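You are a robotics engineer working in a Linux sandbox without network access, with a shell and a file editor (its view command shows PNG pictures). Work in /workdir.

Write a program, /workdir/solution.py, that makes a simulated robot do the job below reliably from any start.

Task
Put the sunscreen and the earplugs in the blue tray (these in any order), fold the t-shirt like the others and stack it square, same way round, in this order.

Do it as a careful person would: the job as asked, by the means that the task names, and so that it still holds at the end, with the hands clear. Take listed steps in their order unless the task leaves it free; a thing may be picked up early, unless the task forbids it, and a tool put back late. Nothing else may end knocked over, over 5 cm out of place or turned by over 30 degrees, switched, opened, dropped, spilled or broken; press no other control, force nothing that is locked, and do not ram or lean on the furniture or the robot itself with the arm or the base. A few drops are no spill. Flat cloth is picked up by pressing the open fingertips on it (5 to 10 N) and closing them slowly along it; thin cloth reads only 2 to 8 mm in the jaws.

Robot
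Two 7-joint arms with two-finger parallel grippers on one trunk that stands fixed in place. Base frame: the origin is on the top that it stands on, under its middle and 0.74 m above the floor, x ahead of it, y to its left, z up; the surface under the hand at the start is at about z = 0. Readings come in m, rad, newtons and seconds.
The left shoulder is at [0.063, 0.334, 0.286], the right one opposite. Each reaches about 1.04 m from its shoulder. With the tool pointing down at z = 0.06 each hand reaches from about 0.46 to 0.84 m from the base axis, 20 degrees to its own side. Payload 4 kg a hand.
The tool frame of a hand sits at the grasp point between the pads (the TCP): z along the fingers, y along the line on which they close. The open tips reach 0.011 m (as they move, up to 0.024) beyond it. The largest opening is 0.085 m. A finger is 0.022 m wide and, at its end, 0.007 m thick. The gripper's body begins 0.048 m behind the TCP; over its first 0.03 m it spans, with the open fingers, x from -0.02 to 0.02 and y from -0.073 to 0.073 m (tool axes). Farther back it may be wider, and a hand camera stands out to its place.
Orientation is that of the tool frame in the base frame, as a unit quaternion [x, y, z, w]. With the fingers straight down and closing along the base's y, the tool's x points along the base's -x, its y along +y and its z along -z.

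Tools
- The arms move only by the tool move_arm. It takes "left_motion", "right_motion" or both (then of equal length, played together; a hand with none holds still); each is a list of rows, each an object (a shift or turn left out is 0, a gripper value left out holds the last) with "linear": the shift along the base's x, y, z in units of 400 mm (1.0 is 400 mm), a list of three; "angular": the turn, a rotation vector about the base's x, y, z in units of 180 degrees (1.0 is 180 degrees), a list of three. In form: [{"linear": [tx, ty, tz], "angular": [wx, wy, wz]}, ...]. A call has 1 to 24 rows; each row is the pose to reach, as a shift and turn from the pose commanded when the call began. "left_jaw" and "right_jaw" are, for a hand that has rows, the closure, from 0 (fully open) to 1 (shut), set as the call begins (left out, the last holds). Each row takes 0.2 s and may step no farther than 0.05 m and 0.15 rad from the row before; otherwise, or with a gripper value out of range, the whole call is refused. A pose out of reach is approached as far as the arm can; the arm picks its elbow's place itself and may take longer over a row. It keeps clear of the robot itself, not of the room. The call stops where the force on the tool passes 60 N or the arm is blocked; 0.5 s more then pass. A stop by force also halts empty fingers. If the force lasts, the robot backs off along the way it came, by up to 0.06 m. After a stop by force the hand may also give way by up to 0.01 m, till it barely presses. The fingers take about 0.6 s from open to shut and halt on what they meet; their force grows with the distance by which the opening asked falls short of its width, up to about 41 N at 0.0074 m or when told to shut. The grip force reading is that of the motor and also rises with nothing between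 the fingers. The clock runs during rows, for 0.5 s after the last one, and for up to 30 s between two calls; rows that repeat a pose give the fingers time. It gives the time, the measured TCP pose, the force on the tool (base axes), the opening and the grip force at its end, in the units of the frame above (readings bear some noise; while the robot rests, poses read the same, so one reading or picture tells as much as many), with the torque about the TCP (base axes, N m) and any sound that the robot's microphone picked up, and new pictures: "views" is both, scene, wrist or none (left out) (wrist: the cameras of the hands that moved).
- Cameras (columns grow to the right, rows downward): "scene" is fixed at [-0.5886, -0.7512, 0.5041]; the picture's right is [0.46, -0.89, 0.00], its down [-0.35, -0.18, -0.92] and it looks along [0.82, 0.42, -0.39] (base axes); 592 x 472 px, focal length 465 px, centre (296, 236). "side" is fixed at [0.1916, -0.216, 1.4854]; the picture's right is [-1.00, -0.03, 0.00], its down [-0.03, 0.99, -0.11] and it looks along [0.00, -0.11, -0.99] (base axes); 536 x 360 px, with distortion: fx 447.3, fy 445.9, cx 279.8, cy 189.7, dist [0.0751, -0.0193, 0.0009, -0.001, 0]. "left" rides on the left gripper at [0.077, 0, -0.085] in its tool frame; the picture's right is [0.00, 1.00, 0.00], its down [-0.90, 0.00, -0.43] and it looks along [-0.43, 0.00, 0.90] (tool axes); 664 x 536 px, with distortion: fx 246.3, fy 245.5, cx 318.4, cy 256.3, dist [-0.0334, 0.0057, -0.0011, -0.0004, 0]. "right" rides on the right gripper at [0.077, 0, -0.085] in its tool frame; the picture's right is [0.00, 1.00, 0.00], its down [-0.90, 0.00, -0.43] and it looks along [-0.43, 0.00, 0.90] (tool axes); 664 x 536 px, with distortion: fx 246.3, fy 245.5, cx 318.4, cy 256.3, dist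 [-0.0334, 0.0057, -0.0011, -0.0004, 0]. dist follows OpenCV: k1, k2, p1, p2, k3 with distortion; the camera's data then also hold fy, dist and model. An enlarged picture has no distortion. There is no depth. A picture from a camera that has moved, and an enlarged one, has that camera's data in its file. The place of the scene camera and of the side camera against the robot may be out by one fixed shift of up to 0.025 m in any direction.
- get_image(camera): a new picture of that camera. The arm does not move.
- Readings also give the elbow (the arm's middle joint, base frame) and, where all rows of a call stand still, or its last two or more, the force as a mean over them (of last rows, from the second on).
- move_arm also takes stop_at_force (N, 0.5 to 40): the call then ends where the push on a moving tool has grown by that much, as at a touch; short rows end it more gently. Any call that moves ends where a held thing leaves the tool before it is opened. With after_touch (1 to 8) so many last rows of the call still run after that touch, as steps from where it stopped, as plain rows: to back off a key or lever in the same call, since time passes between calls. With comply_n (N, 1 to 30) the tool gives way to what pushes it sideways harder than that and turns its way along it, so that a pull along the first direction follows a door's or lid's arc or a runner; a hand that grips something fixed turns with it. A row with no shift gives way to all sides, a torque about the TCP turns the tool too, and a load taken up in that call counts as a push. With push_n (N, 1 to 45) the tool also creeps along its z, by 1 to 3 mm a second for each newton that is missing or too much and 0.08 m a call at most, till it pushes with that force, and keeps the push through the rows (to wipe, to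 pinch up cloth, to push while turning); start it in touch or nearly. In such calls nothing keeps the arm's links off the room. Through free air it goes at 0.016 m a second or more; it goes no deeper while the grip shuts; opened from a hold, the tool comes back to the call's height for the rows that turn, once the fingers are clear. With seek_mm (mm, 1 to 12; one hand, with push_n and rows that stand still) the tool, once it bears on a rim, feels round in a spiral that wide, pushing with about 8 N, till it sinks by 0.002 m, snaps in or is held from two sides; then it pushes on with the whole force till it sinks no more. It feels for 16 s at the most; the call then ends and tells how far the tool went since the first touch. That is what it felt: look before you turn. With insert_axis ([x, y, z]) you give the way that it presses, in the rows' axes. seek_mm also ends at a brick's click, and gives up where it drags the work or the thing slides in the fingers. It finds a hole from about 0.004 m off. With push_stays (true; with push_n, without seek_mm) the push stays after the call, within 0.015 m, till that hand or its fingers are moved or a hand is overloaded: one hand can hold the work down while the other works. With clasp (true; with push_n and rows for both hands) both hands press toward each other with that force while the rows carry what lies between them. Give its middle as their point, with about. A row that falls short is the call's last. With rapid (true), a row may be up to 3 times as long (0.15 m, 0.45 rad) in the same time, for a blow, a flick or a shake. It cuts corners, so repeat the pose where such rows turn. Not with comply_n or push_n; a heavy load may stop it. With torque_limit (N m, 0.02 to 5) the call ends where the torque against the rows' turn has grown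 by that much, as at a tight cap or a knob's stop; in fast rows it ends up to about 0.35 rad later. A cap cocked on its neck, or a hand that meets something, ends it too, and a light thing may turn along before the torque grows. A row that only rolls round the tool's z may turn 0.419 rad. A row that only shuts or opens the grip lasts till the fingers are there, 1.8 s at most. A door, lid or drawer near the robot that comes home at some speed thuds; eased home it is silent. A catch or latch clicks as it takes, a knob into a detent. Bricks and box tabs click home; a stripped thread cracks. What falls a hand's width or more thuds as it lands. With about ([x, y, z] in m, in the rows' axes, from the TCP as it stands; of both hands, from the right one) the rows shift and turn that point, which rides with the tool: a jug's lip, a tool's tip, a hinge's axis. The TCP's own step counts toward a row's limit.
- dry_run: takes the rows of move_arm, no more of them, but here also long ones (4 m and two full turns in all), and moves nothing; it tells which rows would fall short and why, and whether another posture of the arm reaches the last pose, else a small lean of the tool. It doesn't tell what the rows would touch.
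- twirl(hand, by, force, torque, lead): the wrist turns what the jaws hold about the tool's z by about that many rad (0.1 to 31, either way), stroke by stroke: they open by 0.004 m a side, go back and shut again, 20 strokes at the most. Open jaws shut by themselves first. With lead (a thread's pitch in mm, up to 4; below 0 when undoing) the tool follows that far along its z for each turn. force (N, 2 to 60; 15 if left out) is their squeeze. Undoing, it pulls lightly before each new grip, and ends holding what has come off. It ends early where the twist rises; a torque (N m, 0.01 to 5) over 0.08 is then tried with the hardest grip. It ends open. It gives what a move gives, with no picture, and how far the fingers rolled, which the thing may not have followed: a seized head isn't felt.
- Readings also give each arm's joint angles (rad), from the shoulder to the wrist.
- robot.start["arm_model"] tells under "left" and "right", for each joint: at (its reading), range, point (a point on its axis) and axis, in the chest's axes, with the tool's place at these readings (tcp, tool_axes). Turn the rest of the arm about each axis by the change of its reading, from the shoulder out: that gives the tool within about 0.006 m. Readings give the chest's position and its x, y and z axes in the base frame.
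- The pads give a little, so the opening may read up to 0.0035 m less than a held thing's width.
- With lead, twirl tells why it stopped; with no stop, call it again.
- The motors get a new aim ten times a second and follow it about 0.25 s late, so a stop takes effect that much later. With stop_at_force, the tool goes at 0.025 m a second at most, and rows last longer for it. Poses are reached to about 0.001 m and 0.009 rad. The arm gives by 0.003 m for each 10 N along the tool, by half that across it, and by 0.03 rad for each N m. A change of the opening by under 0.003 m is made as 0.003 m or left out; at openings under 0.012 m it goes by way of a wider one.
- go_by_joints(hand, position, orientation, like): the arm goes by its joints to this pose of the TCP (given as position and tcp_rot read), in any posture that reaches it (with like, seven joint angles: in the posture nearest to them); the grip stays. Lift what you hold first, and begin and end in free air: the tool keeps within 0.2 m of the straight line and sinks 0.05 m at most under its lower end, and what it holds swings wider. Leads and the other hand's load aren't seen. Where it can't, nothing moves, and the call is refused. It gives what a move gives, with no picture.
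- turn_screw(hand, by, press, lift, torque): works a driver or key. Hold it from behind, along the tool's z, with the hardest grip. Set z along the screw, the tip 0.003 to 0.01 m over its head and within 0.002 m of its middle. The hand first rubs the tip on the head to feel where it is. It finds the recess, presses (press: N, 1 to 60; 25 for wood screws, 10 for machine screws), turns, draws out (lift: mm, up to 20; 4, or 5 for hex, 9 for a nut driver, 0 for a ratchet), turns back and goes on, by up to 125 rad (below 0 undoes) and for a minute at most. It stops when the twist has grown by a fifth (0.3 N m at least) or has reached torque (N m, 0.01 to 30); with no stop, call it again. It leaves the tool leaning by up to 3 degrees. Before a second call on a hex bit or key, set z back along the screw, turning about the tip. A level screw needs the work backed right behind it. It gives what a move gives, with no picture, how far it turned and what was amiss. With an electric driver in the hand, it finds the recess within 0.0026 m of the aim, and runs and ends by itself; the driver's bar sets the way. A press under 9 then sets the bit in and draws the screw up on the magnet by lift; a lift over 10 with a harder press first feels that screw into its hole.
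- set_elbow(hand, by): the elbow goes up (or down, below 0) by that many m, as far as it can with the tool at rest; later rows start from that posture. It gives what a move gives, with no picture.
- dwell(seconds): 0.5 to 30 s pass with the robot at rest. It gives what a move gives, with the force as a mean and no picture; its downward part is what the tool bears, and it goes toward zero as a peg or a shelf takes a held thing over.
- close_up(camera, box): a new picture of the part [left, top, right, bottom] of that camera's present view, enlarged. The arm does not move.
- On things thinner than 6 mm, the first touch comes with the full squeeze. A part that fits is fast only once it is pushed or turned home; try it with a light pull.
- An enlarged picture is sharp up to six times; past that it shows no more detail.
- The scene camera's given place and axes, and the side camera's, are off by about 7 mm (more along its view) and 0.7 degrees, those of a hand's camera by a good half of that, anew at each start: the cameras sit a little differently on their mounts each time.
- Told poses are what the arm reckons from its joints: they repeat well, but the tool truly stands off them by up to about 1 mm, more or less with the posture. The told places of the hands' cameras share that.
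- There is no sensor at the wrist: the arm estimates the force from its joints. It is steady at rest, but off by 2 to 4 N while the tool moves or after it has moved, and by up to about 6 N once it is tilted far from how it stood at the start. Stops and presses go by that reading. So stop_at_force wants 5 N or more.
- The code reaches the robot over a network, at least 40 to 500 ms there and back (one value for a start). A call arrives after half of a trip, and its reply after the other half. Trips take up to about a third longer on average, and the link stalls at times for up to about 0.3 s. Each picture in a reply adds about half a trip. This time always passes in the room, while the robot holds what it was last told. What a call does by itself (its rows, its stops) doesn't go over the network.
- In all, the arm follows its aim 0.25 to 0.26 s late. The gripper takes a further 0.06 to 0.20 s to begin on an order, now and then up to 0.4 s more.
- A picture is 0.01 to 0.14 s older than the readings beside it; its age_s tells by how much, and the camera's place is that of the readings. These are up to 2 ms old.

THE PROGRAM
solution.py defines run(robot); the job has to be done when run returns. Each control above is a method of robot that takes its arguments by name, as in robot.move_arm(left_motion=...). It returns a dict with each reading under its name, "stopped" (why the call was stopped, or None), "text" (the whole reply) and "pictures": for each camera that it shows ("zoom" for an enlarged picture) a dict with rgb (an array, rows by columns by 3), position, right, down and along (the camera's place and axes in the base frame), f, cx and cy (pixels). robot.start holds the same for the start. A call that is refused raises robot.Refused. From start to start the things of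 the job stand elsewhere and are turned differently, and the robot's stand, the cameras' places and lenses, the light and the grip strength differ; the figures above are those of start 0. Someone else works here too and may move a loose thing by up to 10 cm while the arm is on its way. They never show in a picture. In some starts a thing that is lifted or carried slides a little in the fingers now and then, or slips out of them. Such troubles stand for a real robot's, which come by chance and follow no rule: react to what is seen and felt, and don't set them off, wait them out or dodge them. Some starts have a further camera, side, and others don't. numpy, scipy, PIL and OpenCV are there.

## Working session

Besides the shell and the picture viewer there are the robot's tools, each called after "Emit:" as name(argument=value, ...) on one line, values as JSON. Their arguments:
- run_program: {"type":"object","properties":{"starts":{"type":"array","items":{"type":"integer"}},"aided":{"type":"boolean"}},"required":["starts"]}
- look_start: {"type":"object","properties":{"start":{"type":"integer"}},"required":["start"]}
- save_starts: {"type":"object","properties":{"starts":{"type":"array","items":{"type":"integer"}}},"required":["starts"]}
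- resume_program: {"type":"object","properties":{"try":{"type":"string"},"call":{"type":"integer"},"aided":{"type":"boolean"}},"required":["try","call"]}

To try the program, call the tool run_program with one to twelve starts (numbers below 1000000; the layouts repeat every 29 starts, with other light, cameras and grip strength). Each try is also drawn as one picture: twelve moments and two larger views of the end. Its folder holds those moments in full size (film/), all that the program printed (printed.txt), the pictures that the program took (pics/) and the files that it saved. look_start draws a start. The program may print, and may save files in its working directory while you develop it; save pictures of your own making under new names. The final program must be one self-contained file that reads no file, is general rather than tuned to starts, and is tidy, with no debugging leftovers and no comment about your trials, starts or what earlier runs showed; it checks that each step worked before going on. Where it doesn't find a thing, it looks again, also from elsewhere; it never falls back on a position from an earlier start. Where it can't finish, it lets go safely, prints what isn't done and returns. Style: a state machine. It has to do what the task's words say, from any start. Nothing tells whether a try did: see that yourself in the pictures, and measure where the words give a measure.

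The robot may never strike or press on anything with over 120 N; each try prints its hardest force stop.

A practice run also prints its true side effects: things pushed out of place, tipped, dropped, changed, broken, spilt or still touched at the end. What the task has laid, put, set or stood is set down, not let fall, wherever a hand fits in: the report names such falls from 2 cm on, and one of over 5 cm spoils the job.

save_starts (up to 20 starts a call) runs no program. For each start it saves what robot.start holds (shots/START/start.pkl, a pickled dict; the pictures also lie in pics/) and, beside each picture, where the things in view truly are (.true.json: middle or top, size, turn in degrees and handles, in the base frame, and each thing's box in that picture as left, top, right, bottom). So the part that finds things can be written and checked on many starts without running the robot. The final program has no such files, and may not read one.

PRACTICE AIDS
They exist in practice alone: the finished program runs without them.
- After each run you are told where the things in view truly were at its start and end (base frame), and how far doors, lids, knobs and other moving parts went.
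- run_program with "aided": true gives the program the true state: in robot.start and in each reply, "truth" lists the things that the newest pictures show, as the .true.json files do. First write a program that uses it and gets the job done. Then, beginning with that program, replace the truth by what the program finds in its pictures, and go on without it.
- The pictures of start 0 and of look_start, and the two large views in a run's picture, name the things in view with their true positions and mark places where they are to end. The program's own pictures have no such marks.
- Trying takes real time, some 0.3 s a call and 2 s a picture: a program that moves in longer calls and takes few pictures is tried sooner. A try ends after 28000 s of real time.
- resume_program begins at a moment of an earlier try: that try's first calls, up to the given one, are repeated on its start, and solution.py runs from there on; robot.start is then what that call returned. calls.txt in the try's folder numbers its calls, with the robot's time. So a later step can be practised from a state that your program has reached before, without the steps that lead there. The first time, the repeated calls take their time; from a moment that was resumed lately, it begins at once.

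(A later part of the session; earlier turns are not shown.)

```bash
cd /workdir/dev && cat src/b_see.py
```

```text
# ---------------------------------------------------------------- the things

@dataclass
class Kind:
    """A round thing: parts are (colour, from, to, radius at from, radius at to) along its axis."""
    name: str
    radius: float
    length: float
    parts: tuple


SUNSCREEN = Kind('sunscreen', 0.021, 0.112, (('white', 0, 0.016, 0.02, 0.02), ('label', 0.016, 0.066, 0.02, 0.02),
                                             ('white', 0.066, 0.088, 0.02, 0.018), ('cap', 0.092, 0.112, 0.0125, 0.0125)))
EARPLUGS = Kind('earplugs', 0.0255, 0.046, (('yellow', 0, 0.046, 0.021, 0.025),))


@dataclass
class Item:
    kind: Kind
    centre: np.ndarray
    axis: np.ndarray
    score: float = 0.0

    def stands(self):
        return self.axis[2] > 0.5

    def height(self):
        """Of its centre over what it rests on."""
        return self.kind.length / 2 if self.stands() else self.kind.radius

    def capsule(self):
        half = self.axis * (self.kind.length - self.kind.radius) / 2
        return self.centre - half, self.centre + half, self.kind.radius + 0.003

    def grip_point(self):
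        return self.centre + Z * max(self.height() - 0.038, 0.009)


@dataclass
class Box:
    """A level box on the table; yaw is the azimuth of its length."""
    centre: np.ndarray
    yaw: float
    length: float
    width: float
    top: float

    def point(self, along, across, z=0.0):
        return level(self.centre, z) + heading(self.yaw) * along + heading(self.yaw + 90) * across

    def local(self, points):
        return (points[..., :2] - self.centre[:2]) @ np.c_[heading(self.yaw)[:2], heading(self.yaw + 90)[:2]]

    def room(self, points):
        """How far inside the outline the points lie."""
        return (vec(self.length, self.width) / 2 - np.abs(self.local(points))).min(-1)

    def rim(self):
        corners = [self.point(a * self.length / 2, b * self.width / 2, self.top - 0.003)
                   for a, b in ((1, 1), (1, -1), (-1, -1), (-1, 1))]
        return [(a, b, 0.005) for a, b in zip(corners, corners[1:] + corners[:1])]


# ---------------------------------------------------------------- seeing

CELL = 0.002
GRID = np.stack(np.meshgrid(np.arange(-0.12, 0.78, CELL), np.arange(-1.05, 1.1, CELL), [0.0], indexing='ij'), -1)[:, :, 0]


def closed(mask, size):
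    return cv2.morphologyEx(mask.astype(np.uint8), cv2.MORPH_CLOSE, np.ones((size, size), np.uint8)) > 0


class View:
    """A picture from a hand's camera, taken with the fingers open; mount corrects the camera's told pose."""

    def __init__(self, hand, picture, mount):
        self.hand, self.rgb = hand, np.ascontiguousarray(picture['rgb'])
        self.told = vec(*picture['position']), np.array([picture[k] for k in ('right', 'down', 'along')], float)
        self.focal = vec(picture['f'], picture.get('fy') or picture['f'])
        self.middle = vec(picture['cx'], picture['cy'])
        self.dist = np.zeros(5) if picture.get('dist') is None else vec(*picture['dist'])
        self.place(mount)
        rows, columns = np.indices(self.rgb.shape[:2])
        grasp_point = self.project(self.told[0] + vec(0, 0.0327, 0.11) @ self.told[1])
        x, y = np.abs(columns - grasp_point[0]) / self.focal[0], (rows - grasp_point[1]) / self.focal[1]
        self.free = (y < 0.72 * np.maximum(x - 0.46, 0) - 0.13) | ((x < 0.33) & (y < 0.38))
        hue, saturation, value = cv2.split(cv2.cvtColor(self.rgb.astype(np.float32) / 255, cv2.COLOR_RGB2HSV))
        warm = (hue < 70) & (value > 0.18)
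        blue = (hue > 200) & (hue < 240) & (saturation > 0.33) & (value > 0.24)
        _, spots, stats, _ = cv2.connectedComponentsWithStats(blue.astype(np.uint8))
        self.masks = {'orange': ((hue < 33) | (hue > 350)) & (saturation > 0.46) & (value > 0.13),
                      'yellow': closed(warm & ((hue > 37) & (saturation > 0.6) | (hue > 48) & (saturation > 0.4)), 5),
                      'label': closed(warm & ((hue > 33) & (saturation > 0.52) | (hue > 44) & (saturation > 0.28)), 7),
                      'white': (saturation < 0.33) & (value > 0.22),
                      'blue': blue,
                      'cap': blue & (stats[spots, cv2.CC_STAT_AREA] < 2000)}

    def place(self, mount):
        position, axes = self.told
        self.position, self.axes = position + mount[:3] @ axes, Rot.from_rotvec(mount[3:]).as_matrix() @ axes

    def project(self, points):
        local = (points - self.position) @ self.axes.T
        x, y = np.moveaxis(local[..., :2] / np.maximum(local[..., 2:], 1e-3), -1, 0)
        k1, k2, p1, p2, k3 = self.dist
        r2 = x * x + y * y
        gain = 1 + r2 * (k1 + r2 * (k2 + r2 * k3))
        bent = np.stack([x * gain + 2 * p1 * x * y + p2 * (r2 + 2 * x * x),
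                         y * gain + p1 * (r2 + 2 * y * y) + 2 * p2 * x * y], -1)
        return np.where((r2 < 4)[..., None], bent * self.focal + self.middle, -1000).astype(np.float32)

    def on_plane(self, pixels, z):
        """Where the rays through the pixels meet the level z."""
        ideal = (np.asarray(pixels, float).reshape(-1, 1, 2) - self.middle) / self.focal
        rays = np.c_[cv2.undistortPoints(ideal, np.eye(3), self.dist)[:, 0], np.ones(len(ideal))] @ self.axes
        return self.position + rays * ((z - self.position[2]) / np.minimum(rays[:, 2:], -1e-3))

    def sample(self, image, points):
        return cv2.remap(image.astype(np.float32), self.project(points), None, cv2.INTER_LINEAR)

    def steepness(self, points):
        """The sine of the angle at which the camera sees the points; 0 where it doesn't."""
        rays = self.position - points
        return rays[..., 2] / np.linalg.norm(rays, axis=-1) * (self.sample(self.free, points) > 0.99)


def top_map(views, colour, z):
    """Where the level z shows this colour, each cell taken from the view that sees it most steeply."""
    points = GRID + Z * z
    steepness = np.array([view.steepness(points) for view in views])
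    shown = np.array([view.sample(view.masks[colour], points) > 0.5 for view in views])
    return np.take_along_axis(shown, steepness.argmax(0)[None], 0)[0] & (steepness.max(0) > 0.45)


def patches(mask, least_area):
    """The connected patches of a top map, largest first, as arrays of points."""
    _, labels, stats, _ = cv2.connectedComponentsWithStats(mask.astype(np.uint8), connectivity=4)
    areas = stats[1:, cv2.CC_STAT_AREA] * CELL ** 2
    return [GRID[labels == i + 1] for i in np.argsort(-areas) if areas[i] >= least_area]


def table_marks(view):
    """The fine pattern of the bare table from above, and where it can be used."""
    grey = view.sample(cv2.cvtColor(view.rgb, cv2.COLOR_RGB2GRAY), GRID)
    bare = (view.sample(view.masks['white'], GRID) > 0.9) & (view.steepness(GRID) > 0.65)
    pattern = cv2.GaussianBlur(grey, None, 1.0) - cv2.GaussianBlur(grey, None, 3.5)
    return pattern, cv2.erode(bare.astype(np.uint8), np.ones((23, 23), np.uint8))


def match_marks(first, second, half=9, search=9):
    """Pairs of grid places at which two views show the same mark."""
    usable = first[1] & second[1]
    usable[:half + search + 1] = usable[-half - search - 1:] = 0
    usable[:, :half + search + 1] = usable[:, -half - search - 1:] = 0
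    corners = cv2.goodFeaturesToTrack(first[0], 40, 0.01, 12, mask=usable, blockSize=7)
    pairs = []
    for column, row in [] if corners is None else corners[:, 0].astype(int):
        patch, window = (image[row - r:row + r + 1, column - r:column + r + 1]
                         for image, r in ((first[0], half), (second[0], half + search)))
        fit = cv2.matchTemplate(window, patch, cv2.TM_CCOEFF_NORMED)
        i, j = np.unravel_index(fit.argmax(), fit.shape)
        if fit[i, j] > 0.75 and 0 < min(i, j) and max(i, j) < 2 * search:
            peak = [(a - c) / (2 * (a - 2 * b + c) - 1e-9) for a, b, c in (fit[i - 1:i + 2, j], fit[i, j - 1:j + 2])]
            pairs.append((GRID[row, column], GRID[row, column] + CELL * vec(i - search + peak[0], j - search + peak[1], 0)))
    return np.array(pairs).reshape(-1, 2, 3)


def calibrate(views):
    """How each camera sits on its mount, from the marks on the table that several views show."""
    marks, ties = [table_marks(view) for view in views], []
    for (i, a), (j, b) in itertools.combinations(enumerate(views), 2):
        pairs = match_marks(marks[i], marks[j])
        if len(pairs):
            ties.append((a, a.project(pairs[:, 0]), b, b.project(pairs[:, 1])))
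    spread = np.tile([0.004] * 3 + [0.007] * 3, 2)

    def misfit(guess):
        for view in views:
            view.place((guess * spread).reshape(2, 6)[HANDS.index(view.hand)])
        gaps = [(a.on_plane(u, 0) - b.on_plane(v, 0))[:, :2].ravel() / 0.001 for a, u, b, v in ties]
        return np.concatenate(gaps + [guess])

    guess = np.zeros(12)
    for scale in (4.0, 1.5):
        guess = least_squares(misfit, guess, loss='cauchy', f_scale=scale, diff_step=1e-3).x
    rest = misfit(guess)  #D
    note('calibrate', len(rest) // 2, np.round(np.percentile(np.abs(rest), [50, 80]), 2), np.round(guess, 1))  #D
    misfit(guess)
    return dict(zip(HANDS, (guess * spread).reshape(2, 6)))


def silhouettes(view, item):
    """The picture's window round the item and, in it, where each of its colours should show; None if out of view."""
    first = unit(np.cross(item.axis, X if item.stands() else Z))
    angles = np.arange(12)[:, None] * np.pi / 6
    ring = np.cos(angles) * first + np.sin(angles) * np.cross(item.axis, first)
    foot = item.centre - item.axis * item.kind.length / 2
    parts = sorted(item.kind.parts, key=lambda part: -norm(foot + item.axis * (part[1] + part[2]) / 2 - view.position))
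    outlines = view.project(np.array([np.r_[foot + item.axis * a + ring * ra, foot + item.axis * b + ring * rb]
                                      for _, a, b, ra, rb in parts]))
    low, high = outlines.min((0, 1)), outlines.max((0, 1))
    if (low < 0).any() or (high > view.rgb.shape[1::-1]).any():
        return None
    margin = 0.25 * (high - low).min() + 2
    low, high = np.maximum(low - margin, 0).astype(int), (high + margin).astype(int)
    window = np.s_[low[1]:high[1], low[0]:high[0]]
    drawn, colours = np.zeros(view.free[window].shape, np.uint8), sorted({part[0] for part in parts})
    for part, outline in zip(parts, outlines):
        hull = np.round((cv2.convexHull(outline) - low) * 8).astype(np.int32)
        cv2.fillConvexPoly(drawn, hull, colours.index(part[0]) + 1, shift=3)
    return window, {colour: (drawn == k + 1) & view.free[window] for k, colour in enumerate(colours)}


def rated(item, views):
    """The item, scored from 0 to 1 by how well each of its colours suits the views."""
    counts = {part[0]: vec(8, 30) for part in item.kind.parts}
    for view in views:
        window, shapes = silhouettes(view, item) or (None, {})
        for colour, shape in shapes.items():
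            stray = view.masks[colour][window] & view.free[window] & (colour != 'white')
            agreed = shape & view.masks['blue' if colour == 'cap' else colour][window]
            counts[colour] += agreed.sum(), (shape | stray).sum()
    item.score = float(np.prod([a / b for a, b in counts.values()]) ** (1 / len(counts)))
    return item


def guesses(kind, view):
    """The item laid over each spot of its colours in the picture, standing and lying."""
    for colour, a, b, _, _ in kind.parts:
        if colour == 'white':
            continue
        _, _, stats, centres = cv2.connectedComponentsWithStats((view.masks[colour] & view.free).astype(np.uint8))
        for pixel in centres[1:][stats[1:, cv2.CC_STAT_AREA] > 30]:
            for axis in [Z] + [heading(turn) for turn in range(0, 360, 20 if kind.length > 0.08 else 60)]:
                item = Item(kind, np.zeros(3), axis)
                offset = axis * (a + b - kind.length) / 2
                item.centre = view.on_plane(pixel, item.height() + offset[2])[0] - offset
                if GRID[0, 0, 0] < item.centre[0] < GRID[-1, 0, 0] and abs(item.centre[1]) < GRID[0, -1, 1]:
                    yield item


def refined(item, views):
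    for step in (0.004, 0.002, 0.001):
        moves = [(s * step * d, 0) for s in (1, -1) for d in (X, Y, Z)[:2 + (len(views) > 1)]]
        moves += [] if item.stands() else [(0, 1500 * step), (0, -1500 * step)]
        for _ in range(8):
            near = [Item(item.kind, item.centre + shift, about_z(turn).apply(item.axis)) for shift, turn in moves]
            better = max((rated(each, views) for each in near if -0.001 < each.centre[2] - each.height() < 0.04),
                         key=lambda each: each.score)
            if better.score <= item.score + 0.002:
                break
            item = better
    return item


def find_item(kind, views, beside=None):
    """The pose of the item that suits the views best, away from the one beside; None if none suits."""
    found = [rated(item, views) for view in views for item in guesses(kind, view)
             if beside is None or clearance(np.r_[item.centre, 0][None], [beside.capsule()]) > 0.012]
    found.sort(key=lambda item: -item.score)
    best = [refined(item, views) for stands in (True, False) for item in [i for i in found if i.stands() == stands][:2]]
    note('item', kind.name, [(np.round(i.centre, 3).tolist(), i.stands() or round(azimuth(i.axis)), round(i.score, 2)) for i in best])  #D
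    return max((item for item in best if item.score > 0.6), key=lambda item: item.score + 0.04 * item.stands(), default=None)


def box_round(points, top, toward):
    """The least rectangle round the points; its length runs about along toward."""
    centre, size, angle = cv2.minAreaRect(points[:, :2].astype(np.float32))
    quarter = max(range(4), key=lambda k: heading(angle + 90 * k) @ toward)
    return Box(level(centre), wrap(angle + 90 * quarter), size[quarter % 2] + CELL, size[1 - quarter % 2] + CELL, top)


def find_tray(views):
    """What is blue both at the table's level and at the rim's."""
    for points in patches(closed(top_map(views, 'blue', 0.0) & top_map(views, 'blue', 0.038), 9), 0.018):
        tray = box_round(points, 0.04, X)
        if tray.width > tray.length:
            tray = box_round(points, 0.04, Y)
        if 0.19 < tray.length < 0.26 and 0.14 < tray.width < 0.21:
            return tray
    return None


def corners_of(points, tolerance):
    """The sides of the points' convex outline, as pairs of corners."""
    hull = cv2.approxPolyDP(cv2.convexHull(points[:, :2].astype(np.float32)), tolerance, True)[:, 0]
    return [(level(a), level(b)) for a, b in zip(hull, np.roll(hull, 1, axis=0))]


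def find_collar(points, toward):
    """Midway between the collar's tips, at the end of the cloth that lies toward this side; None if they don't show."""
    found = []
    for a, b in corners_of(points, 0.0025):
        along, middle = unit(b - a), (a + b) / 2
        if 0.11 < norm(b - a) < 0.19 and abs(along @ toward) < 0.3 and middle @ toward > (points @ toward).max() - 0.03:
            offsets = points - middle
            if np.linalg.norm(offsets[np.abs(offsets @ along) < 0.03], axis=1).min() > 0.005:
                found.append(middle)
    return min(found, key=lambda middle: abs(np.cross(toward, middle - points.mean(0))[2]), default=None)


def cloth_level(views, points):
    """The height at which the views agree on the pattern of the cloth at these points."""
    def discord(z):
        raised = points[None] + Z * z
        seen = np.array([view.steepness(raised)[0] > 0.6 for view in views])
        shown = np.array([view.sample(view.masks['orange'], raised)[0] for view in views])
        mean = (shown * seen).sum(0) / np.maximum(seen.sum(0), 1)
        return ((shown - mean) ** 2 * seen).sum() / max(np.maximum(seen.sum(0) - 1, 0).sum(), 1)
    return min(np.arange(0.006, 0.12, 0.002), key=discord)


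def find_pile(views):
    """The folded shirts: a box whose length runs from the collar to the fold."""
    for points in patches(top_map(views, 'orange', 0.03), 0.04):
        rough = box_round(points, 0.03, X)
        if 0.3 < rough.length < 0.45 and 0.22 < rough.width < 0.35:
            top = cloth_level(views, GRID[::3, ::3][rough.room(GRID[::3, ::3]) > 0.012])
            return folded_at(views, rough, top)
    return None


def folded_at(views, rough, top):
    """The outline of the folded cloth that lies about at rough, at this height."""
    near = [p for p in patches(top_map(views, 'orange', top), 0.0002) if rough.room(p.mean(0)) > -0.01]
    return box_round(np.concatenate(near), top, heading(rough.yaw)) if near else None


def pattern_on(view, box, margin):
    """Where the box's top and a margin round it show orange; the rows follow its length."""
    counts = [round((size / 2 + margin) / CELL) for size in (box.length, box.width)]
    along, across = (np.arange(-n, n + 1) * CELL for n in counts)
    return view.sample(view.masks['orange'], box.point(along[:, None, None], across[None, :, None], box.top))


def track(view, pattern, expected):
    """The box near the one expected whose top shows the pattern; None if there is none."""
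    fits = []
    for yaw in expected.yaw + np.arange(-25, 25.1, 0.5):
        guess = replace(expected, yaw=yaw)
        misfit = cv2.matchTemplate(pattern_on(view, guess, 0.12), pattern, cv2.TM_SQDIFF) / pattern.size
        shift = vec(*np.unravel_index(misfit.argmin(), misfit.shape)) - (vec(*misfit.shape) - 1) / 2
        fits.append((misfit.min(), replace(guess, centre=guess.point(*shift * CELL))))
    misfit, box = min(fits, key=lambda fit: fit[0])
    note('track', round(float(misfit), 3), np.round(box.centre, 3), round(box.yaw, 1))  #D
    return box if misfit < 0.25 else None


def loose_cloth(views, pile):
    """The orange points of the largest piece of cloth beside the pile."""
    orange = top_map(views, 'orange', 0.002) & (pile.room(GRID) < -0.025)
    _, pieces = cv2.connectedComponents(closed(orange, 45).astype(np.uint8))
    largest = np.bincount(pieces[orange], minlength=1).argmax()
    return np.concatenate(patches(orange & (pieces == largest), 0.0015) + [np.empty((0, 3))])


@dataclass
class Shirt:
    """A spread shirt: its right hem corner, the middle of its collar's tips, its own axes and all its points."""
    corner: np.ndarray
    collar: np.ndarray
    across: np.ndarray
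    hemward: np.ndarray
    points: np.ndarray

    def inside_edge(self, station, outward, inset):
        """The point at inset from the cloth's edge that lies outward of the station."""
        offsets = self.points - station
        return station + outward * ((offsets[np.abs(offsets @ self.across) < 0.008] @ outward).max() - inset)


def find_shirt(views, pile):
    """The shirt as it lies with its hem away from the robot; None if it doesn't show so."""
    points = loose_cloth(views, pile)
    if len(points) * CELL ** 2 < 0.1:
        return None
    ends = max(corners_of(points, 0.025), key=lambda e: abs(e[0][1] - e[1][1]) + 2 * min(e[0][0], e[1][0]))
    right, left = sorted(ends, key=lambda p: p[1])
    across = unit(left - right)
    hemward = np.cross(across, Z)
    corner = points[np.argmax(points @ (hemward - across) - 9 * ((points - right) @ hemward < -0.03))]
    collar = find_collar(points, -hemward)
    if collar is None or not 0.38 < norm(left - right) < 0.58:
        return None
    return Shirt(corner, collar, across, hemward, points)


@dataclass
class Strip:
    """The shirt with its sides folded under: where its middle line meets the collar's tips, its way and size."""
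    collar: np.ndarray
    hemward: np.ndarray
    length: float
    width: float


def find_strip(views, pile, hemward):
    """The strip as it lies with its hem about this way; None if the cloth is no strip."""
    points = loose_cloth(views, pile)
    if len(points) * CELL ** 2 < 0.06:
        return None
    box = box_round(points, 0.0, hemward)
    along, across = box.local(points).T
    slices = [across[np.abs(along - s) < 0.005] for s in np.arange(-0.5, 0.5, 0.01)]
    edges = np.array([(s.min(), s.max()) for s in slices if len(s) > 100])
    if len(edges) < 25 or box.width > 0.38:
        return None
    low, high = np.percentile(edges[:, 0], 20), np.percentile(edges[:, 1], 80)
    tips = find_collar(points, -heading(box.yaw))
    note('strip', box, 'edges', round(low, 3), round(high, 3), 'tips', None if tips is None else box.local(tips))  #D
    start = -box.length / 2 if tips is None else box.local(tips)[0]
    return Strip(box.point(start, (low + high) / 2), heading(box.yaw), box.length / 2 - start, high - low)
```

```bash
cd /workdir/dev && cat src/c_plan.py; echo ------; cat dbg.py; echo ------; cat var.py; echo ------; cat mock.py; echo -----; cat build.py
```

```text
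# ---------------------------------------------------------------- planning a grasp and a place

HOVER = 0.21


def approach(point, rot):
    """The poses that lead to a grip or a release: hovering, just short of it, and there."""
    short = point - 0.085 * rot.apply(Z)
    return [(level(short, max(short[2], HOVER)), rot), (short, rot), (point, rot)]


def hand_room(poses, obstacles, opening):
    balls = np.concatenate([hand_balls(p, rot, opening) for p, rot in poses])
    return min(clearance(balls, obstacles), (balls[:, 2] - balls[:, 3]).min() + 0.012)


def clear_posture(hand, poses, obstacles):
    """Joint angles for the first pose, in a posture that suits all the poses; None if there is none."""
    for flip, swivel in itertools.product((False, True), (0, 20, -20, 40, -40, 60, -60)):
        postures = [posture(hand, p, rot, swivel, flip) for p, rot in poses]
        if any(p is None for p in postures):
            return None
        joints = np.array([p[0] for p in postures])
        if ((np.abs(joints) < JOINT_LIMITS - (0.2, 0.2, 0.2, 0.03, 0.25, 0.12, 0.25)).all()
                and np.ptp(joints[:, 4], axis=0) < 1.5
                and clearance(np.concatenate([p[1] for p in postures]), obstacles) > 0.02):
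            return joints[0]
    return None


def grasps(hand, item, obstacles):
    """Ways for this hand to take the item with level jaws, best first: (cost, poses, joints)."""
    towards = range(0, 360, 15) if item.stands() else (azimuth(item.axis), azimuth(-item.axis))
    found = []
    for lean, toward, turn in itertools.product((0, 15, 30, 42, 54), towards, (180, 0)):
        if lean == 0 and turn == 0:
            continue
        poses = approach(item.grip_point(), down(toward + turn, lean * heading(toward)))
        room = hand_room(poses, obstacles, FULL_OPENING)
        joints = clear_posture(hand, poses, obstacles) if room > 0.008 else None
        if joints is not None:
            strain = 4 * abs(joints[2]) + 4 * abs(joints[4]) + 3 * abs(joints[6])
            found.append((0.5 * lean + strain + 1200 * max(0.035 - room, 0), poses, joints))
    return sorted(found, key=lambda way: way[0])


def places(hand, item, grip, tray, wish, obstacles):
    """Ways to set the item down in the tray as it lay, best first: (cost, turn, poses, joints)."""
    point, rot = grip
    height = point[2] - item.centre[2] + item.height() + 0.004
    swing = azimuth(tray.centre - SHOULDER[hand]) - azimuth(point - WRIST * rot.apply(Z) - SHOULDER[hand])
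    found = []
    for along, across, turn in itertools.product((-0.055, -0.03, 0.03, 0.055), (-0.025, 0, 0.025), range(-165, 166, 15)):
        spot = tray.point(along, across, height)
        a, b, radius = item.capsule()
        ends = about_z(turn).apply([a - point, (a + b) / 2 - point, b - point]) + spot
        if (min(tray.room(end) for end in ends) < radius + 0.014
                or clearance(np.c_[ends, [radius] * 3], obstacles) < 0.015):
            continue
        poses = [(level(spot, HOVER), about_z(turn) * rot)] + approach(spot, about_z(turn) * rot)[1:]
        room = hand_room(poses, obstacles + tray.rim(), 2 * item.kind.radius + 0.018)
        joints = clear_posture(hand, poses, obstacles) if room > 0.006 else None
        if joints is not None:
            strain = 0.1 * abs(turn - wrap(swing)) + 4 * abs(joints[4]) + 3 * abs(joints[6])
            found.append((300 * norm(level(spot - wish)) + strain + 1500 * max(0.022 - room, 0), turn, poses, joints))
    return sorted(found, key=lambda way: way[0])


def carries(hand, item, grip, place, turn, obstacles, tray, cloth):
    """Low paths from the grip to just above the place, the item staying as it lay; those beside the cloth first."""
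    (start, rot), end, base = grip, place[0], level(SHOULDER[hand])
    a, b, radius = item.capsule()
    first, last = level(start) - base, level(end) - base
    found = []
    for lift, bulge in itertools.product((0.035, 0.06, 0.09, 0.14), (-0.16, -0.12, -0.08, -0.04, 0.0, 0.08, 0.16)):
        poses, over_cloth = [], 0
        for k in np.linspace(0, 1, 13):
            distance = norm(first) + (norm(last) - norm(first)) * k + bulge * np.sin(np.pi * k)
            point = base + distance * heading(azimuth(first) + wrap(azimuth(last) - azimuth(first)) * k)
            by_cloth = (np.linalg.norm(cloth - point, axis=1) < 0.06).any()
            over_cloth += by_cloth
            height = max(lift, 0.06) if by_cloth or tray.room(point) > -0.1 else lift
            poses.append((level(point, start[2] + height), about_z(turn * k) * rot))
        load = np.concatenate([np.c_[(r * rot.inv()).apply([a - start, b - start]) + p, [radius] * 2] for p, r in poses])
        if (clearance(load, obstacles) > 0.008 and hand_room(poses, obstacles, 2 * item.kind.radius) > 0.008
                and all(posture(hand, *pose) for pose in poses)):
            found.append((0.5 * over_cloth + 30 * lift + 5 * abs(bulge), poses))
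    return [[{hand: pose} for pose in poses] for _, poses in sorted(found, key=lambda way: way[0])]


def level_pinch(hand, point, yaw, turning_cost):
    """The yaw and lean, as near to this yaw and to upright as the reach allows, that keep both fingertips level."""
    point = level(point, 0.025)
    ways = itertools.product(range(-60, 61, 4), range(-32, 33, 2))
    for turn, lean in sorted(ways, key=lambda way: turning_cost * abs(way[0]) + abs(way[1])):
        hold = yaw + turn, lean * heading(yaw + turn)
        if posture(hand, point, down(*hold)) and clearance(hand_balls(point, down(*hold)), COLUMNS) > 0.06:
            return hold
    raise Hopeless('the cloth lies out of reach')
------
import time, os, numpy as np, pickle
class S: f=None; t0=time.time(); n=0; truth={}; tag=''
def note(*a):
    if S.f is None: S.f=open('log.txt','w')
    print('     ',*[str(x).replace('\n',' / ') if not isinstance(x,np.ndarray) else np.round(x,4).tolist() for x in a],file=S.f,flush=True)
def saw(r):
    S.n+=1
    t=r.get('truth')
    if isinstance(t,dict): t=t.get('things',t)
    for x in t or []:
        if 'centre' in x:
            k=x['name']
            S.truth[k]=x
def trace(g):
    r=g.reply; saw(r)
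    if S.f is None: S.f=open('log.txt','w')
    print(f"[{S.n-1} t={r['t']:.1f} w={time.time()-S.t0:.0f}]",*(f"| {h[0]} {np.round(r[h+'_position'],3).tolist()} F{np.round(r[h+'_contact_force'],1).tolist()} o{r[h+'_opening']*1000:.1f} g{r[h+'_gripper_force']:.0f}" for h in ('left','right')), r['stopped'] or '',*[l for l in r['text'].split('\n') if not l.startswith(('t:','left_','right_','chest','left joints','right joints','pictures','truth'))],flush=True,file=S.f)
def variant(name):
    for i in range(100):
        try: os.close(os.open(f'/workdir/dev/lock_{name}_{i}',os.O_CREAT|os.O_EXCL)); print('variant',i,'wall',time.strftime('%H:%M:%S')); return i
        except FileExistsError: pass
def keep(job,view,top):
    import cv2
    p=job.pile
    c=view.project(np.array([p.point(a*0.24,b*0.2,top) for a in (1,-1) for b in (1,-1)]))
    lo,hi=np.maximum(c.min(0),0),np.minimum(c.max(0),(663,535))
    r=job.rig.robot.close_up(camera='left',box=[int(lo[0]),int(lo[1]),int(hi[0]),int(hi[1])]); saw(r)
    S.k=getattr(S,'k',0)+1
    pickle.dump(dict(pic=r['pictures']['zoom'],mount=job.mounts['left'],pile=(p.centre,p.yaw,p.length,p.width,p.top),top=top,truth=r.get('truth'),all=S.truth),open(f'stack{S.k}.pkl','wb'))
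def variants(job,V):
    if getattr(S,'v',None) is not None: return
    import var; S.v=var.choose(job,V)
------
from dbg import variant
def choose(job,V):
    B=job.tray.centre[1]<-0.55
    k=variant(('B' if B else 'A')+'14')
    u=dict(items=int(k%2==0),second=int(k==2))
    u.update(zip(('span','spread'),((0.16,13),(0.18,9),(0.20,6))[k%3]))
    if B: u.update(zip(('lean','toward','sop','sforce','sh'),((20,-130,0.055,7,0.028),(20,-130,0.04,8,0.026),(22,-142,0.055,7,0.026))[k//2%3]))
    V.update(u); print(u); return k
------
import sys; sys.path.insert(0,'/workdir/dev')
import m, cam; from m import *
m.note=m.trace=lambda *a: None; m.print=lambda *a: None
class R:
    class Refused(Exception): pass
    start={h+k:v for h in HANDS for k,v in (('_position',[0.45,0.4*SIDE[h],0.42]),('_tcp_rot',[1,0,0,0]),('_opening',0.085),('_contact_force',[0,0,0]))}
class MR(Rig):
    def __init__(s): s.robot=R; s.aim={h:reach(h,vec(0.45,0.4*SIDE[h],0.42),180) for h in HANDS}; s.o=dict.fromkeys(HANDS,0.085); s.worst={}; s.reply={'stopped':None,'text':''}; s.n=0; s.phase=''; s.q={}
    def pose(s,h): return s.aim[h]
    def opening(s,h): return max(s.o[h],0.005)
    def push(s,h): return 0
    def w(s,k,v):
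        k=(s.phase,k)
        if k not in s.worst or v<s.worst[k][0]: s.worst[k]=(v,s.n)
    def check(s,jump=False):
        B={}
        for h in HANDS:
            p=posture(h,*s.aim[h])
            if p is None: s.w('reach '+h[0],-1); return
            for j in (1,3,4,5,6): s.w(f'{h[0]}q{j+1}',np.degrees(JOINT_LIMITS[j]-abs(p[0][j])))
            if not jump and h in s.q and np.abs(p[0]-s.q[h])[4:].max()>2: s.w('wrap '+h[0],-1)
            s.q[h]=p[0]; B[h]=np.r_[p[1],hand_balls(*s.aim[h],s.opening(h))]
            s.w('trunk',1000*clearance(B[h],TRUNK+[COLUMNS[i] for i in ((1,3) if h=='left' else (0,2))]))
        s.w('arms',1000*clearance(B['left'],[(b[:3],b[:3],b[3]) for b in B['right']]))
    def play(s,rows,opening=None,**o):
        s.o.update(opening or {}); s.n+=1
        for r in rows: s.aim.update(r); s.check()
        return True
    def swing(s,h,pose,joints=None): s.aim[h]=pose; s.q.pop(h,None); return True
def run1(i):
    T=cam.truth(i); j=Job.__new__(Job); j.rig=MR(); j.tries=Counter(); j.holding=set(); j.mounts=None
    sh=T['orange t-shirt']; c=np.array(sh['own_corners']); c[:,2]=0; ac=unit(c[1]-c[0]); hw=np.cross(ac,Z)
    ty=round(sh['centre'][1]-0.46,2); ty=min((-0.33,-0.43,-0.68,-0.73,-0.78),key=lambda y:abs(y-ty)); ty=T.get('blue tray',{}).get('centre',[0,ty])[1]
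    j.tray=Box(vec(0.44,ty,0),0,0.22,0.17,0.04); P=T.get('folded orange t-shirt')
    j.pile=Box(level(P['centre']),P['yaw']-90,0.356,0.286,0.034) if P else Box(vec(0.41,ty+1.04,0),(-11,11)[i%2],0.356,0.286,0.034)
    class Sh(Shirt):
        def inside_edge(s,st,out,ins): return st-out*ins if out@hw>0 else st+hw*(0.02+ins)
    j.spread_shirt=lambda: Sh(c[0],level(sh['neck'])-hw*0.017,ac,hw,None)
    j.view=lambda h: None
    j.rig.phase='Z'; j.fold_sides()
    def ms(settle):
        mid=j.strip.collar+j.strip.hemward*0.35; j.look(settle,left=mid+Y*0.2,right=mid-Y*0.2); return j.strip
    j.measure_strip=ms; ms(False); j.rig.phase='P'
    j.pile_home=j.pile; j.locate_pile=lambda e:e; j.fetch_pile()
    j.rig.phase='S'; j.stack(); j.rig.phase='P'; j.return_pile()
    return ty,j
if __name__=='__main__':
    V.update(eval(sys.argv[1]) if len(sys.argv)>1 else {})
    for i in (map(int,sys.argv[2:]) if len(sys.argv)>2 else range(29)):
        notes=[]; m.note=lambda *a: notes.append(a)
        try: ty,j=run1(i)
        except Trouble as e: print(i,e); continue
        H=[n[0] for n in notes if isinstance(n[0],dict)][0]; F=[n[3] for n in notes if n[0]=='middle'][0]
        print(i,ty,' '.join(f'{h[0]:.0f}/{norm(h[1]):.0f}' for h in (*H.values(),F)),'|',' '.join(f'{k[0]}:{k[1]}={v[0]:.0f}@{v[1]}' for k,v in j.rig.worst.items() if v[0]<(30 if k[1] in('arms','trunk') else 9)))
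-----
import sys,re
# usage: build.py dev|final out parts...
mode,out=sys.argv[1:3]; t=''.join(open(f'/workdir/dev/src/{p}.py').read() for p in sys.argv[3:])
if mode=='final': t=''.join(l for l in t.splitlines(True) if not l.rstrip().endswith('#D'))
else: t=t.replace('import itertools\n',"import itertools\nimport sys; sys.path.insert(0,'/workdir/dev')\nfrom dbg import *\n",1)
open(out,'w').write(t)
```

```bash
cd /workdir/dev && python build.py dev m.py a_base b_see c_plan d_job && time python mock.py "{}" && cat st.py sp.py tc.py v.py; nproc; free -g
```

```text
0 -0.73 182/0 216/20 180/4 | S:lq6=1@32 S:rq4=3@27 S:arms=26@31
1 -0.33 185/0 195/0 180/0 | S:arms=17@33 S:reach r=-1@34
2 -0.43 183/10 193/0 180/0 | S:arms=17@33 S:reach r=-1@37
3 -0.33 185/0 195/0 180/0 | S:arms=17@33 S:reach r=-1@34
4 -0.33 182/0 192/0 180/0 | S:arms=17@33 S:reach r=-1@34
5 -0.33 187/0 197/0 180/0 | S:arms=17@33 S:reach r=-1@34
6 -0.43 183/12 193/0 180/0 | S:arms=17@33 S:reach r=-1@37
7 -0.68 185/0 195/20 180/0 | S:lq6=3@32 S:rq4=4@27 S:arms=24@31 S:reach r=-1@35
8 -0.68 185/0 195/20 180/0 | S:rq4=3@27 S:arms=24@33 S:reach r=-1@35
9 -0.73 185/0 223/20 180/2 | S:lq6=2@32 S:rq4=4@27 S:arms=25@31 S:reach r=-1@35
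10 -0.33 183/0 193/0 180/0 | S:arms=17@33 S:reach r=-1@34
11 -0.73 185/0 211/20 180/0 | S:rq4=4@27 S:arms=24@31 S:reach r=-1@35
12 -0.33 184/0 194/0 180/0 | S:arms=17@33 S:reach r=-1@34
13 -0.33 184/0 194/0 180/0 | S:arms=17@33 S:reach r=-1@34
14 -0.33 182/0 192/0 180/0 | S:arms=17@33 S:reach r=-1@34
15 -0.33 183/0 193/0 180/0 | S:arms=17@33 S:reach r=-1@34
16 -0.73 183/0 217/20 180/8 | S:lq6=0@32 S:rq4=3@27 S:arms=26@31
17 -0.73 182/0 208/20 180/2 | S:rq4=4@27 S:arms=25@31 S:reach r=-1@35
18 -0.33 184/0 194/0 180/0 | S:arms=17@33 S:reach r=-1@34
19 -0.43 185/6 195/0 180/0 | S:arms=17@33 S:reach r=-1@37
20 -0.33 187/0 197/0 180/0 | S:arms=17@33 S:reach r=-1@34
21 -0.33 183/0 193/0 180/0 | S:arms=17@33 S:reach r=-1@34
22 -0.33 186/0 196/0 180/0 | S:arms=17@33 S:reach r=-1@34
23 -0.33 183/0 193/0 180/0 | S:arms=17@33 S:reach r=-1@34
24 -0.33 184/0 194/0 180/0 | S:arms=17@33 S:reach r=-1@34
25 -0.78 185/0 227/20 180/24 | S:lq6=-2@32 S:rq4=3@26 S:arms=19@27 S:reach r=-1@26
26 -0.68 185/0 195/20 180/0 | S:rq4=3@27 S:arms=24@33 S:reach r=-1@35
27 -0.33 186/0 196/0 180/0 | S:arms=17@33 S:reach r=-1@34
28 -0.33 182/0 192/0 180/0 | S:arms=17@33 S:reach r=-1@34
import sys,glob,pickle,re; sys.path.insert(0,'/workdir/dev')
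import m; from m import *; from mont import mont
# usage: st.py run cols res [starts]   : stacks in the pile's frame, pile outline (green), +2.5 cm (red)
run,cols,res=sys.argv[1],int(sys.argv[2]),float(sys.argv[3]); ims=[]
fs=sorted(glob.glob(f'/workdir/runs/{run}_start*/stack*.pkl'))
for f in fs:
    s=re.findall(r'start(\d+)',f)[0]
    if len(sys.argv)>4 and s not in sys.argv[4:]: continue
    D=pickle.load(open(f,'rb')); v=View('left',D['pic'],D['mount']); p=Box(*D['pile'])
    a=np.arange(0.235,-0.235,-res); b=np.arange(0.19,-0.19,-res)
    P=p.point(a[:,None,None],b[None,:,None],0.047)
    im=cv2.remap(v.rgb[:,:,::-1].copy(),v.project(P),None,cv2.INTER_LINEAR)
    px=lambda al,ac:(int((0.19-ac)/res),int((0.235-al)/res))
    for sa in (1,-1):
        for sb in (1,-1):
            c=px(sa*p.length/2,sb*p.width/2)
            cv2.line(im,c,px(sa*(p.length/2-0.03),sb*p.width/2),(0,255,0),1); cv2.line(im,c,px(sa*p.length/2,sb*(p.width/2-0.03)),(0,255,0),1)
    t=open(f.rsplit('/',1)[0]+'/printed.txt').read(); sp=re.findall(r"'tag': '([^']*)'",t) or re.findall(r"'span': ([\d.]+)",t)
    cv2.putText(im,f's{s} {f[-5]} {sp[0] if sp else ""}',(4,14),0,0.5,(0,255,0),1); ims.append(im)
cv2.imwrite('/workdir/dev/o.png',mont(ims,cols))
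import sys,glob,pickle,re; sys.path.insert(0,'/workdir/dev')
import m; from m import *; from mont import mont; import cam
from tcal import load
m.note=lambda *a: None
# usage: sp.py run cols res [starts] : strips in their own frame
run,cols,res=sys.argv[1],int(sys.argv[2]),float(sys.argv[3]); ims=[]
for d in sorted(glob.glob(f'/workdir/runs/{run}_start*')):
    s=re.findall(r'start(\d+)',d)[0]
    if len(sys.argv)>4 and s not in sys.argv[4:]: continue
    log=open(d+'/log.txt').read()
    if 'STATE check_strip' not in log: continue
    g=re.search(r'calibrate .*\] (\[.*\])',log); guess=np.array(eval(g.group(1)))
    mounts=dict(zip(HANDS,(guess*np.tile([0.004]*3+[0.007]*3,2)).reshape(2,6)))
    part=log[log.index('STATE check_strip'):]
    l=re.search(r'\| l (\[[^\]]*\]).*\| r (\[[^\]]*\])',part); P={h:vec(*eval(l.group(i+1))) for i,h in enumerate(HANDS)}
    b=re.search(r'strip Box\(centre=array\((\[[^\]]*\])\), yaw=([-\d.]+), length=([\d.]+).*edges ([-\d.]+) ([-\d.]+) tips (.*)',part)
    box=Box(vec(*eval(b.group(1))),float(b.group(2)),float(b.group(3)),0,0); tips=eval(b.group(6)) or [-0.345,0]
    vs=[]
    for h in HANDS:
        c=[(norm(vec(*p['position'])-P[h]-vec(0.077,0,0.085)),i,p) for i,p in enumerate(cam.loadpic(f) for f in sorted(glob.glob(d+f'/pics/*_{h}.png')))]
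        c=[x for x in c if x[0]<min(y[0] for y in c)+0.002]
        vs.append(View(h,c[0][2],mounts[h]))
    a=np.arange(0.74,-0.03,-res); bb=np.arange(0.19,-0.19,-res)
    Q=box.point(a[:,None,None]+tips[0],bb[None,:,None]+tips[1],0.005)
    st=np.array([v.steepness(Q) for v in vs]); I=np.array([cv2.remap(v.rgb[:,:,::-1].copy(),v.project(Q),None,cv2.INTER_LINEAR) for v in vs])
    im=np.ascontiguousarray(np.take_along_axis(I,st.argmax(0)[None,:,:,None],0)[0])
    for sb in (1,-1): x=int((0.19-sb*0.143)/res); im[::4,x]=(0,255,0)
    im[int((0.74-0.38)/res),::4]=(0,255,0)
    t=open(d+'/printed.txt').read(); sp=re.findall(r"'tag': '([^']*)'",t)
    cv2.putText(im,f's{s} {sp[0] if sp else ""}',(4,14),0,0.5,(0,255,0),1); ims.append(im)
cv2.imwrite('/workdir/dev/o.png',mont(ims,cols))
import pickle,glob,re,sys,numpy as np
for f in sorted(glob.glob(f'/workdir/runs/{sys.argv[1]}_*/stack*.pkl')):
    D=pickle.load(open(f,'rb')); T=D['truth']
    if not T: continue
    T=T.get('things',T) if isinstance(T,dict) else T
    s=[t for t in T if t['name']=='orange t-shirt'][0]; P=[t for t in T if t['name'].startswith('folded') and t['centre'][2]>0.02]
    c,y=(np.array(P[0]['centre']),P[0]['yaw']-90) if P else (D['pile'][0]-[0.004,0,0],D['pile'][1])
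    a=np.radians(y); R=np.array([[np.cos(a),-np.sin(a)],[np.sin(a),np.cos(a)]])
    L=lambda p:' '.join('(%4d,%4d)'%tuple(q) for q in np.round((np.atleast_2d(p)[:,:2]-c[:2])@R*1000))
    t=open(f.rsplit('/',1)[0]+'/printed.txt').read(); sp=re.findall(r"'tag': '([^']*)'",t) or re.findall(r"'span': ([\d.]+)",t)
    print(f.split('/')[-2][9:].ljust(4),f[-5],sp[0] if sp else '','' if P else '~','corners',L(s['corners']),'top',s['top_z'],'neck',L(s['neck']),'hem',L(s['own_corners'][:2]),'open',s['lies_open'])
import sys,glob,cv2
sys.path.insert(0,'/workdir/dev')
from mont import mont
# usage: v.py cols width crop|- dir:num,num ...
cols,w,crop=int(sys.argv[1]),int(sys.argv[2]),sys.argv[3]; ims=[]
for a in sys.argv[4:]:
    d,ns=a.split(':'); run,s=d.split('_')
    for n in ns.split(','):
        for f in sorted(glob.glob(f'/workdir/runs/{run}_start{s}/pics/{int(n):03d}_*.png')):
            im=cv2.imread(f)
            if crop!='-': l,t,r,b=map(int,crop.split(',')); im=im[t:b,l:r]
            im=cv2.resize(im,(w,int(im.shape[0]*w/im.shape[1])),interpolation=cv2.INTER_AREA)
            cv2.putText(im,f's{s} {f.split("/")[-1][:-4]}',(5,15),0,0.5,(0,255,0),1); ims.append(im)
cv2.imwrite('/workdir/dev/o.png',mont(ims,cols))
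2
               total        used        free      shared  buff/cache   available
Mem:               3           0           3           0           0           3
Swap:              0           0           0
real	0m7.355s
user	0m7.314s
sys	0m0.072s
```

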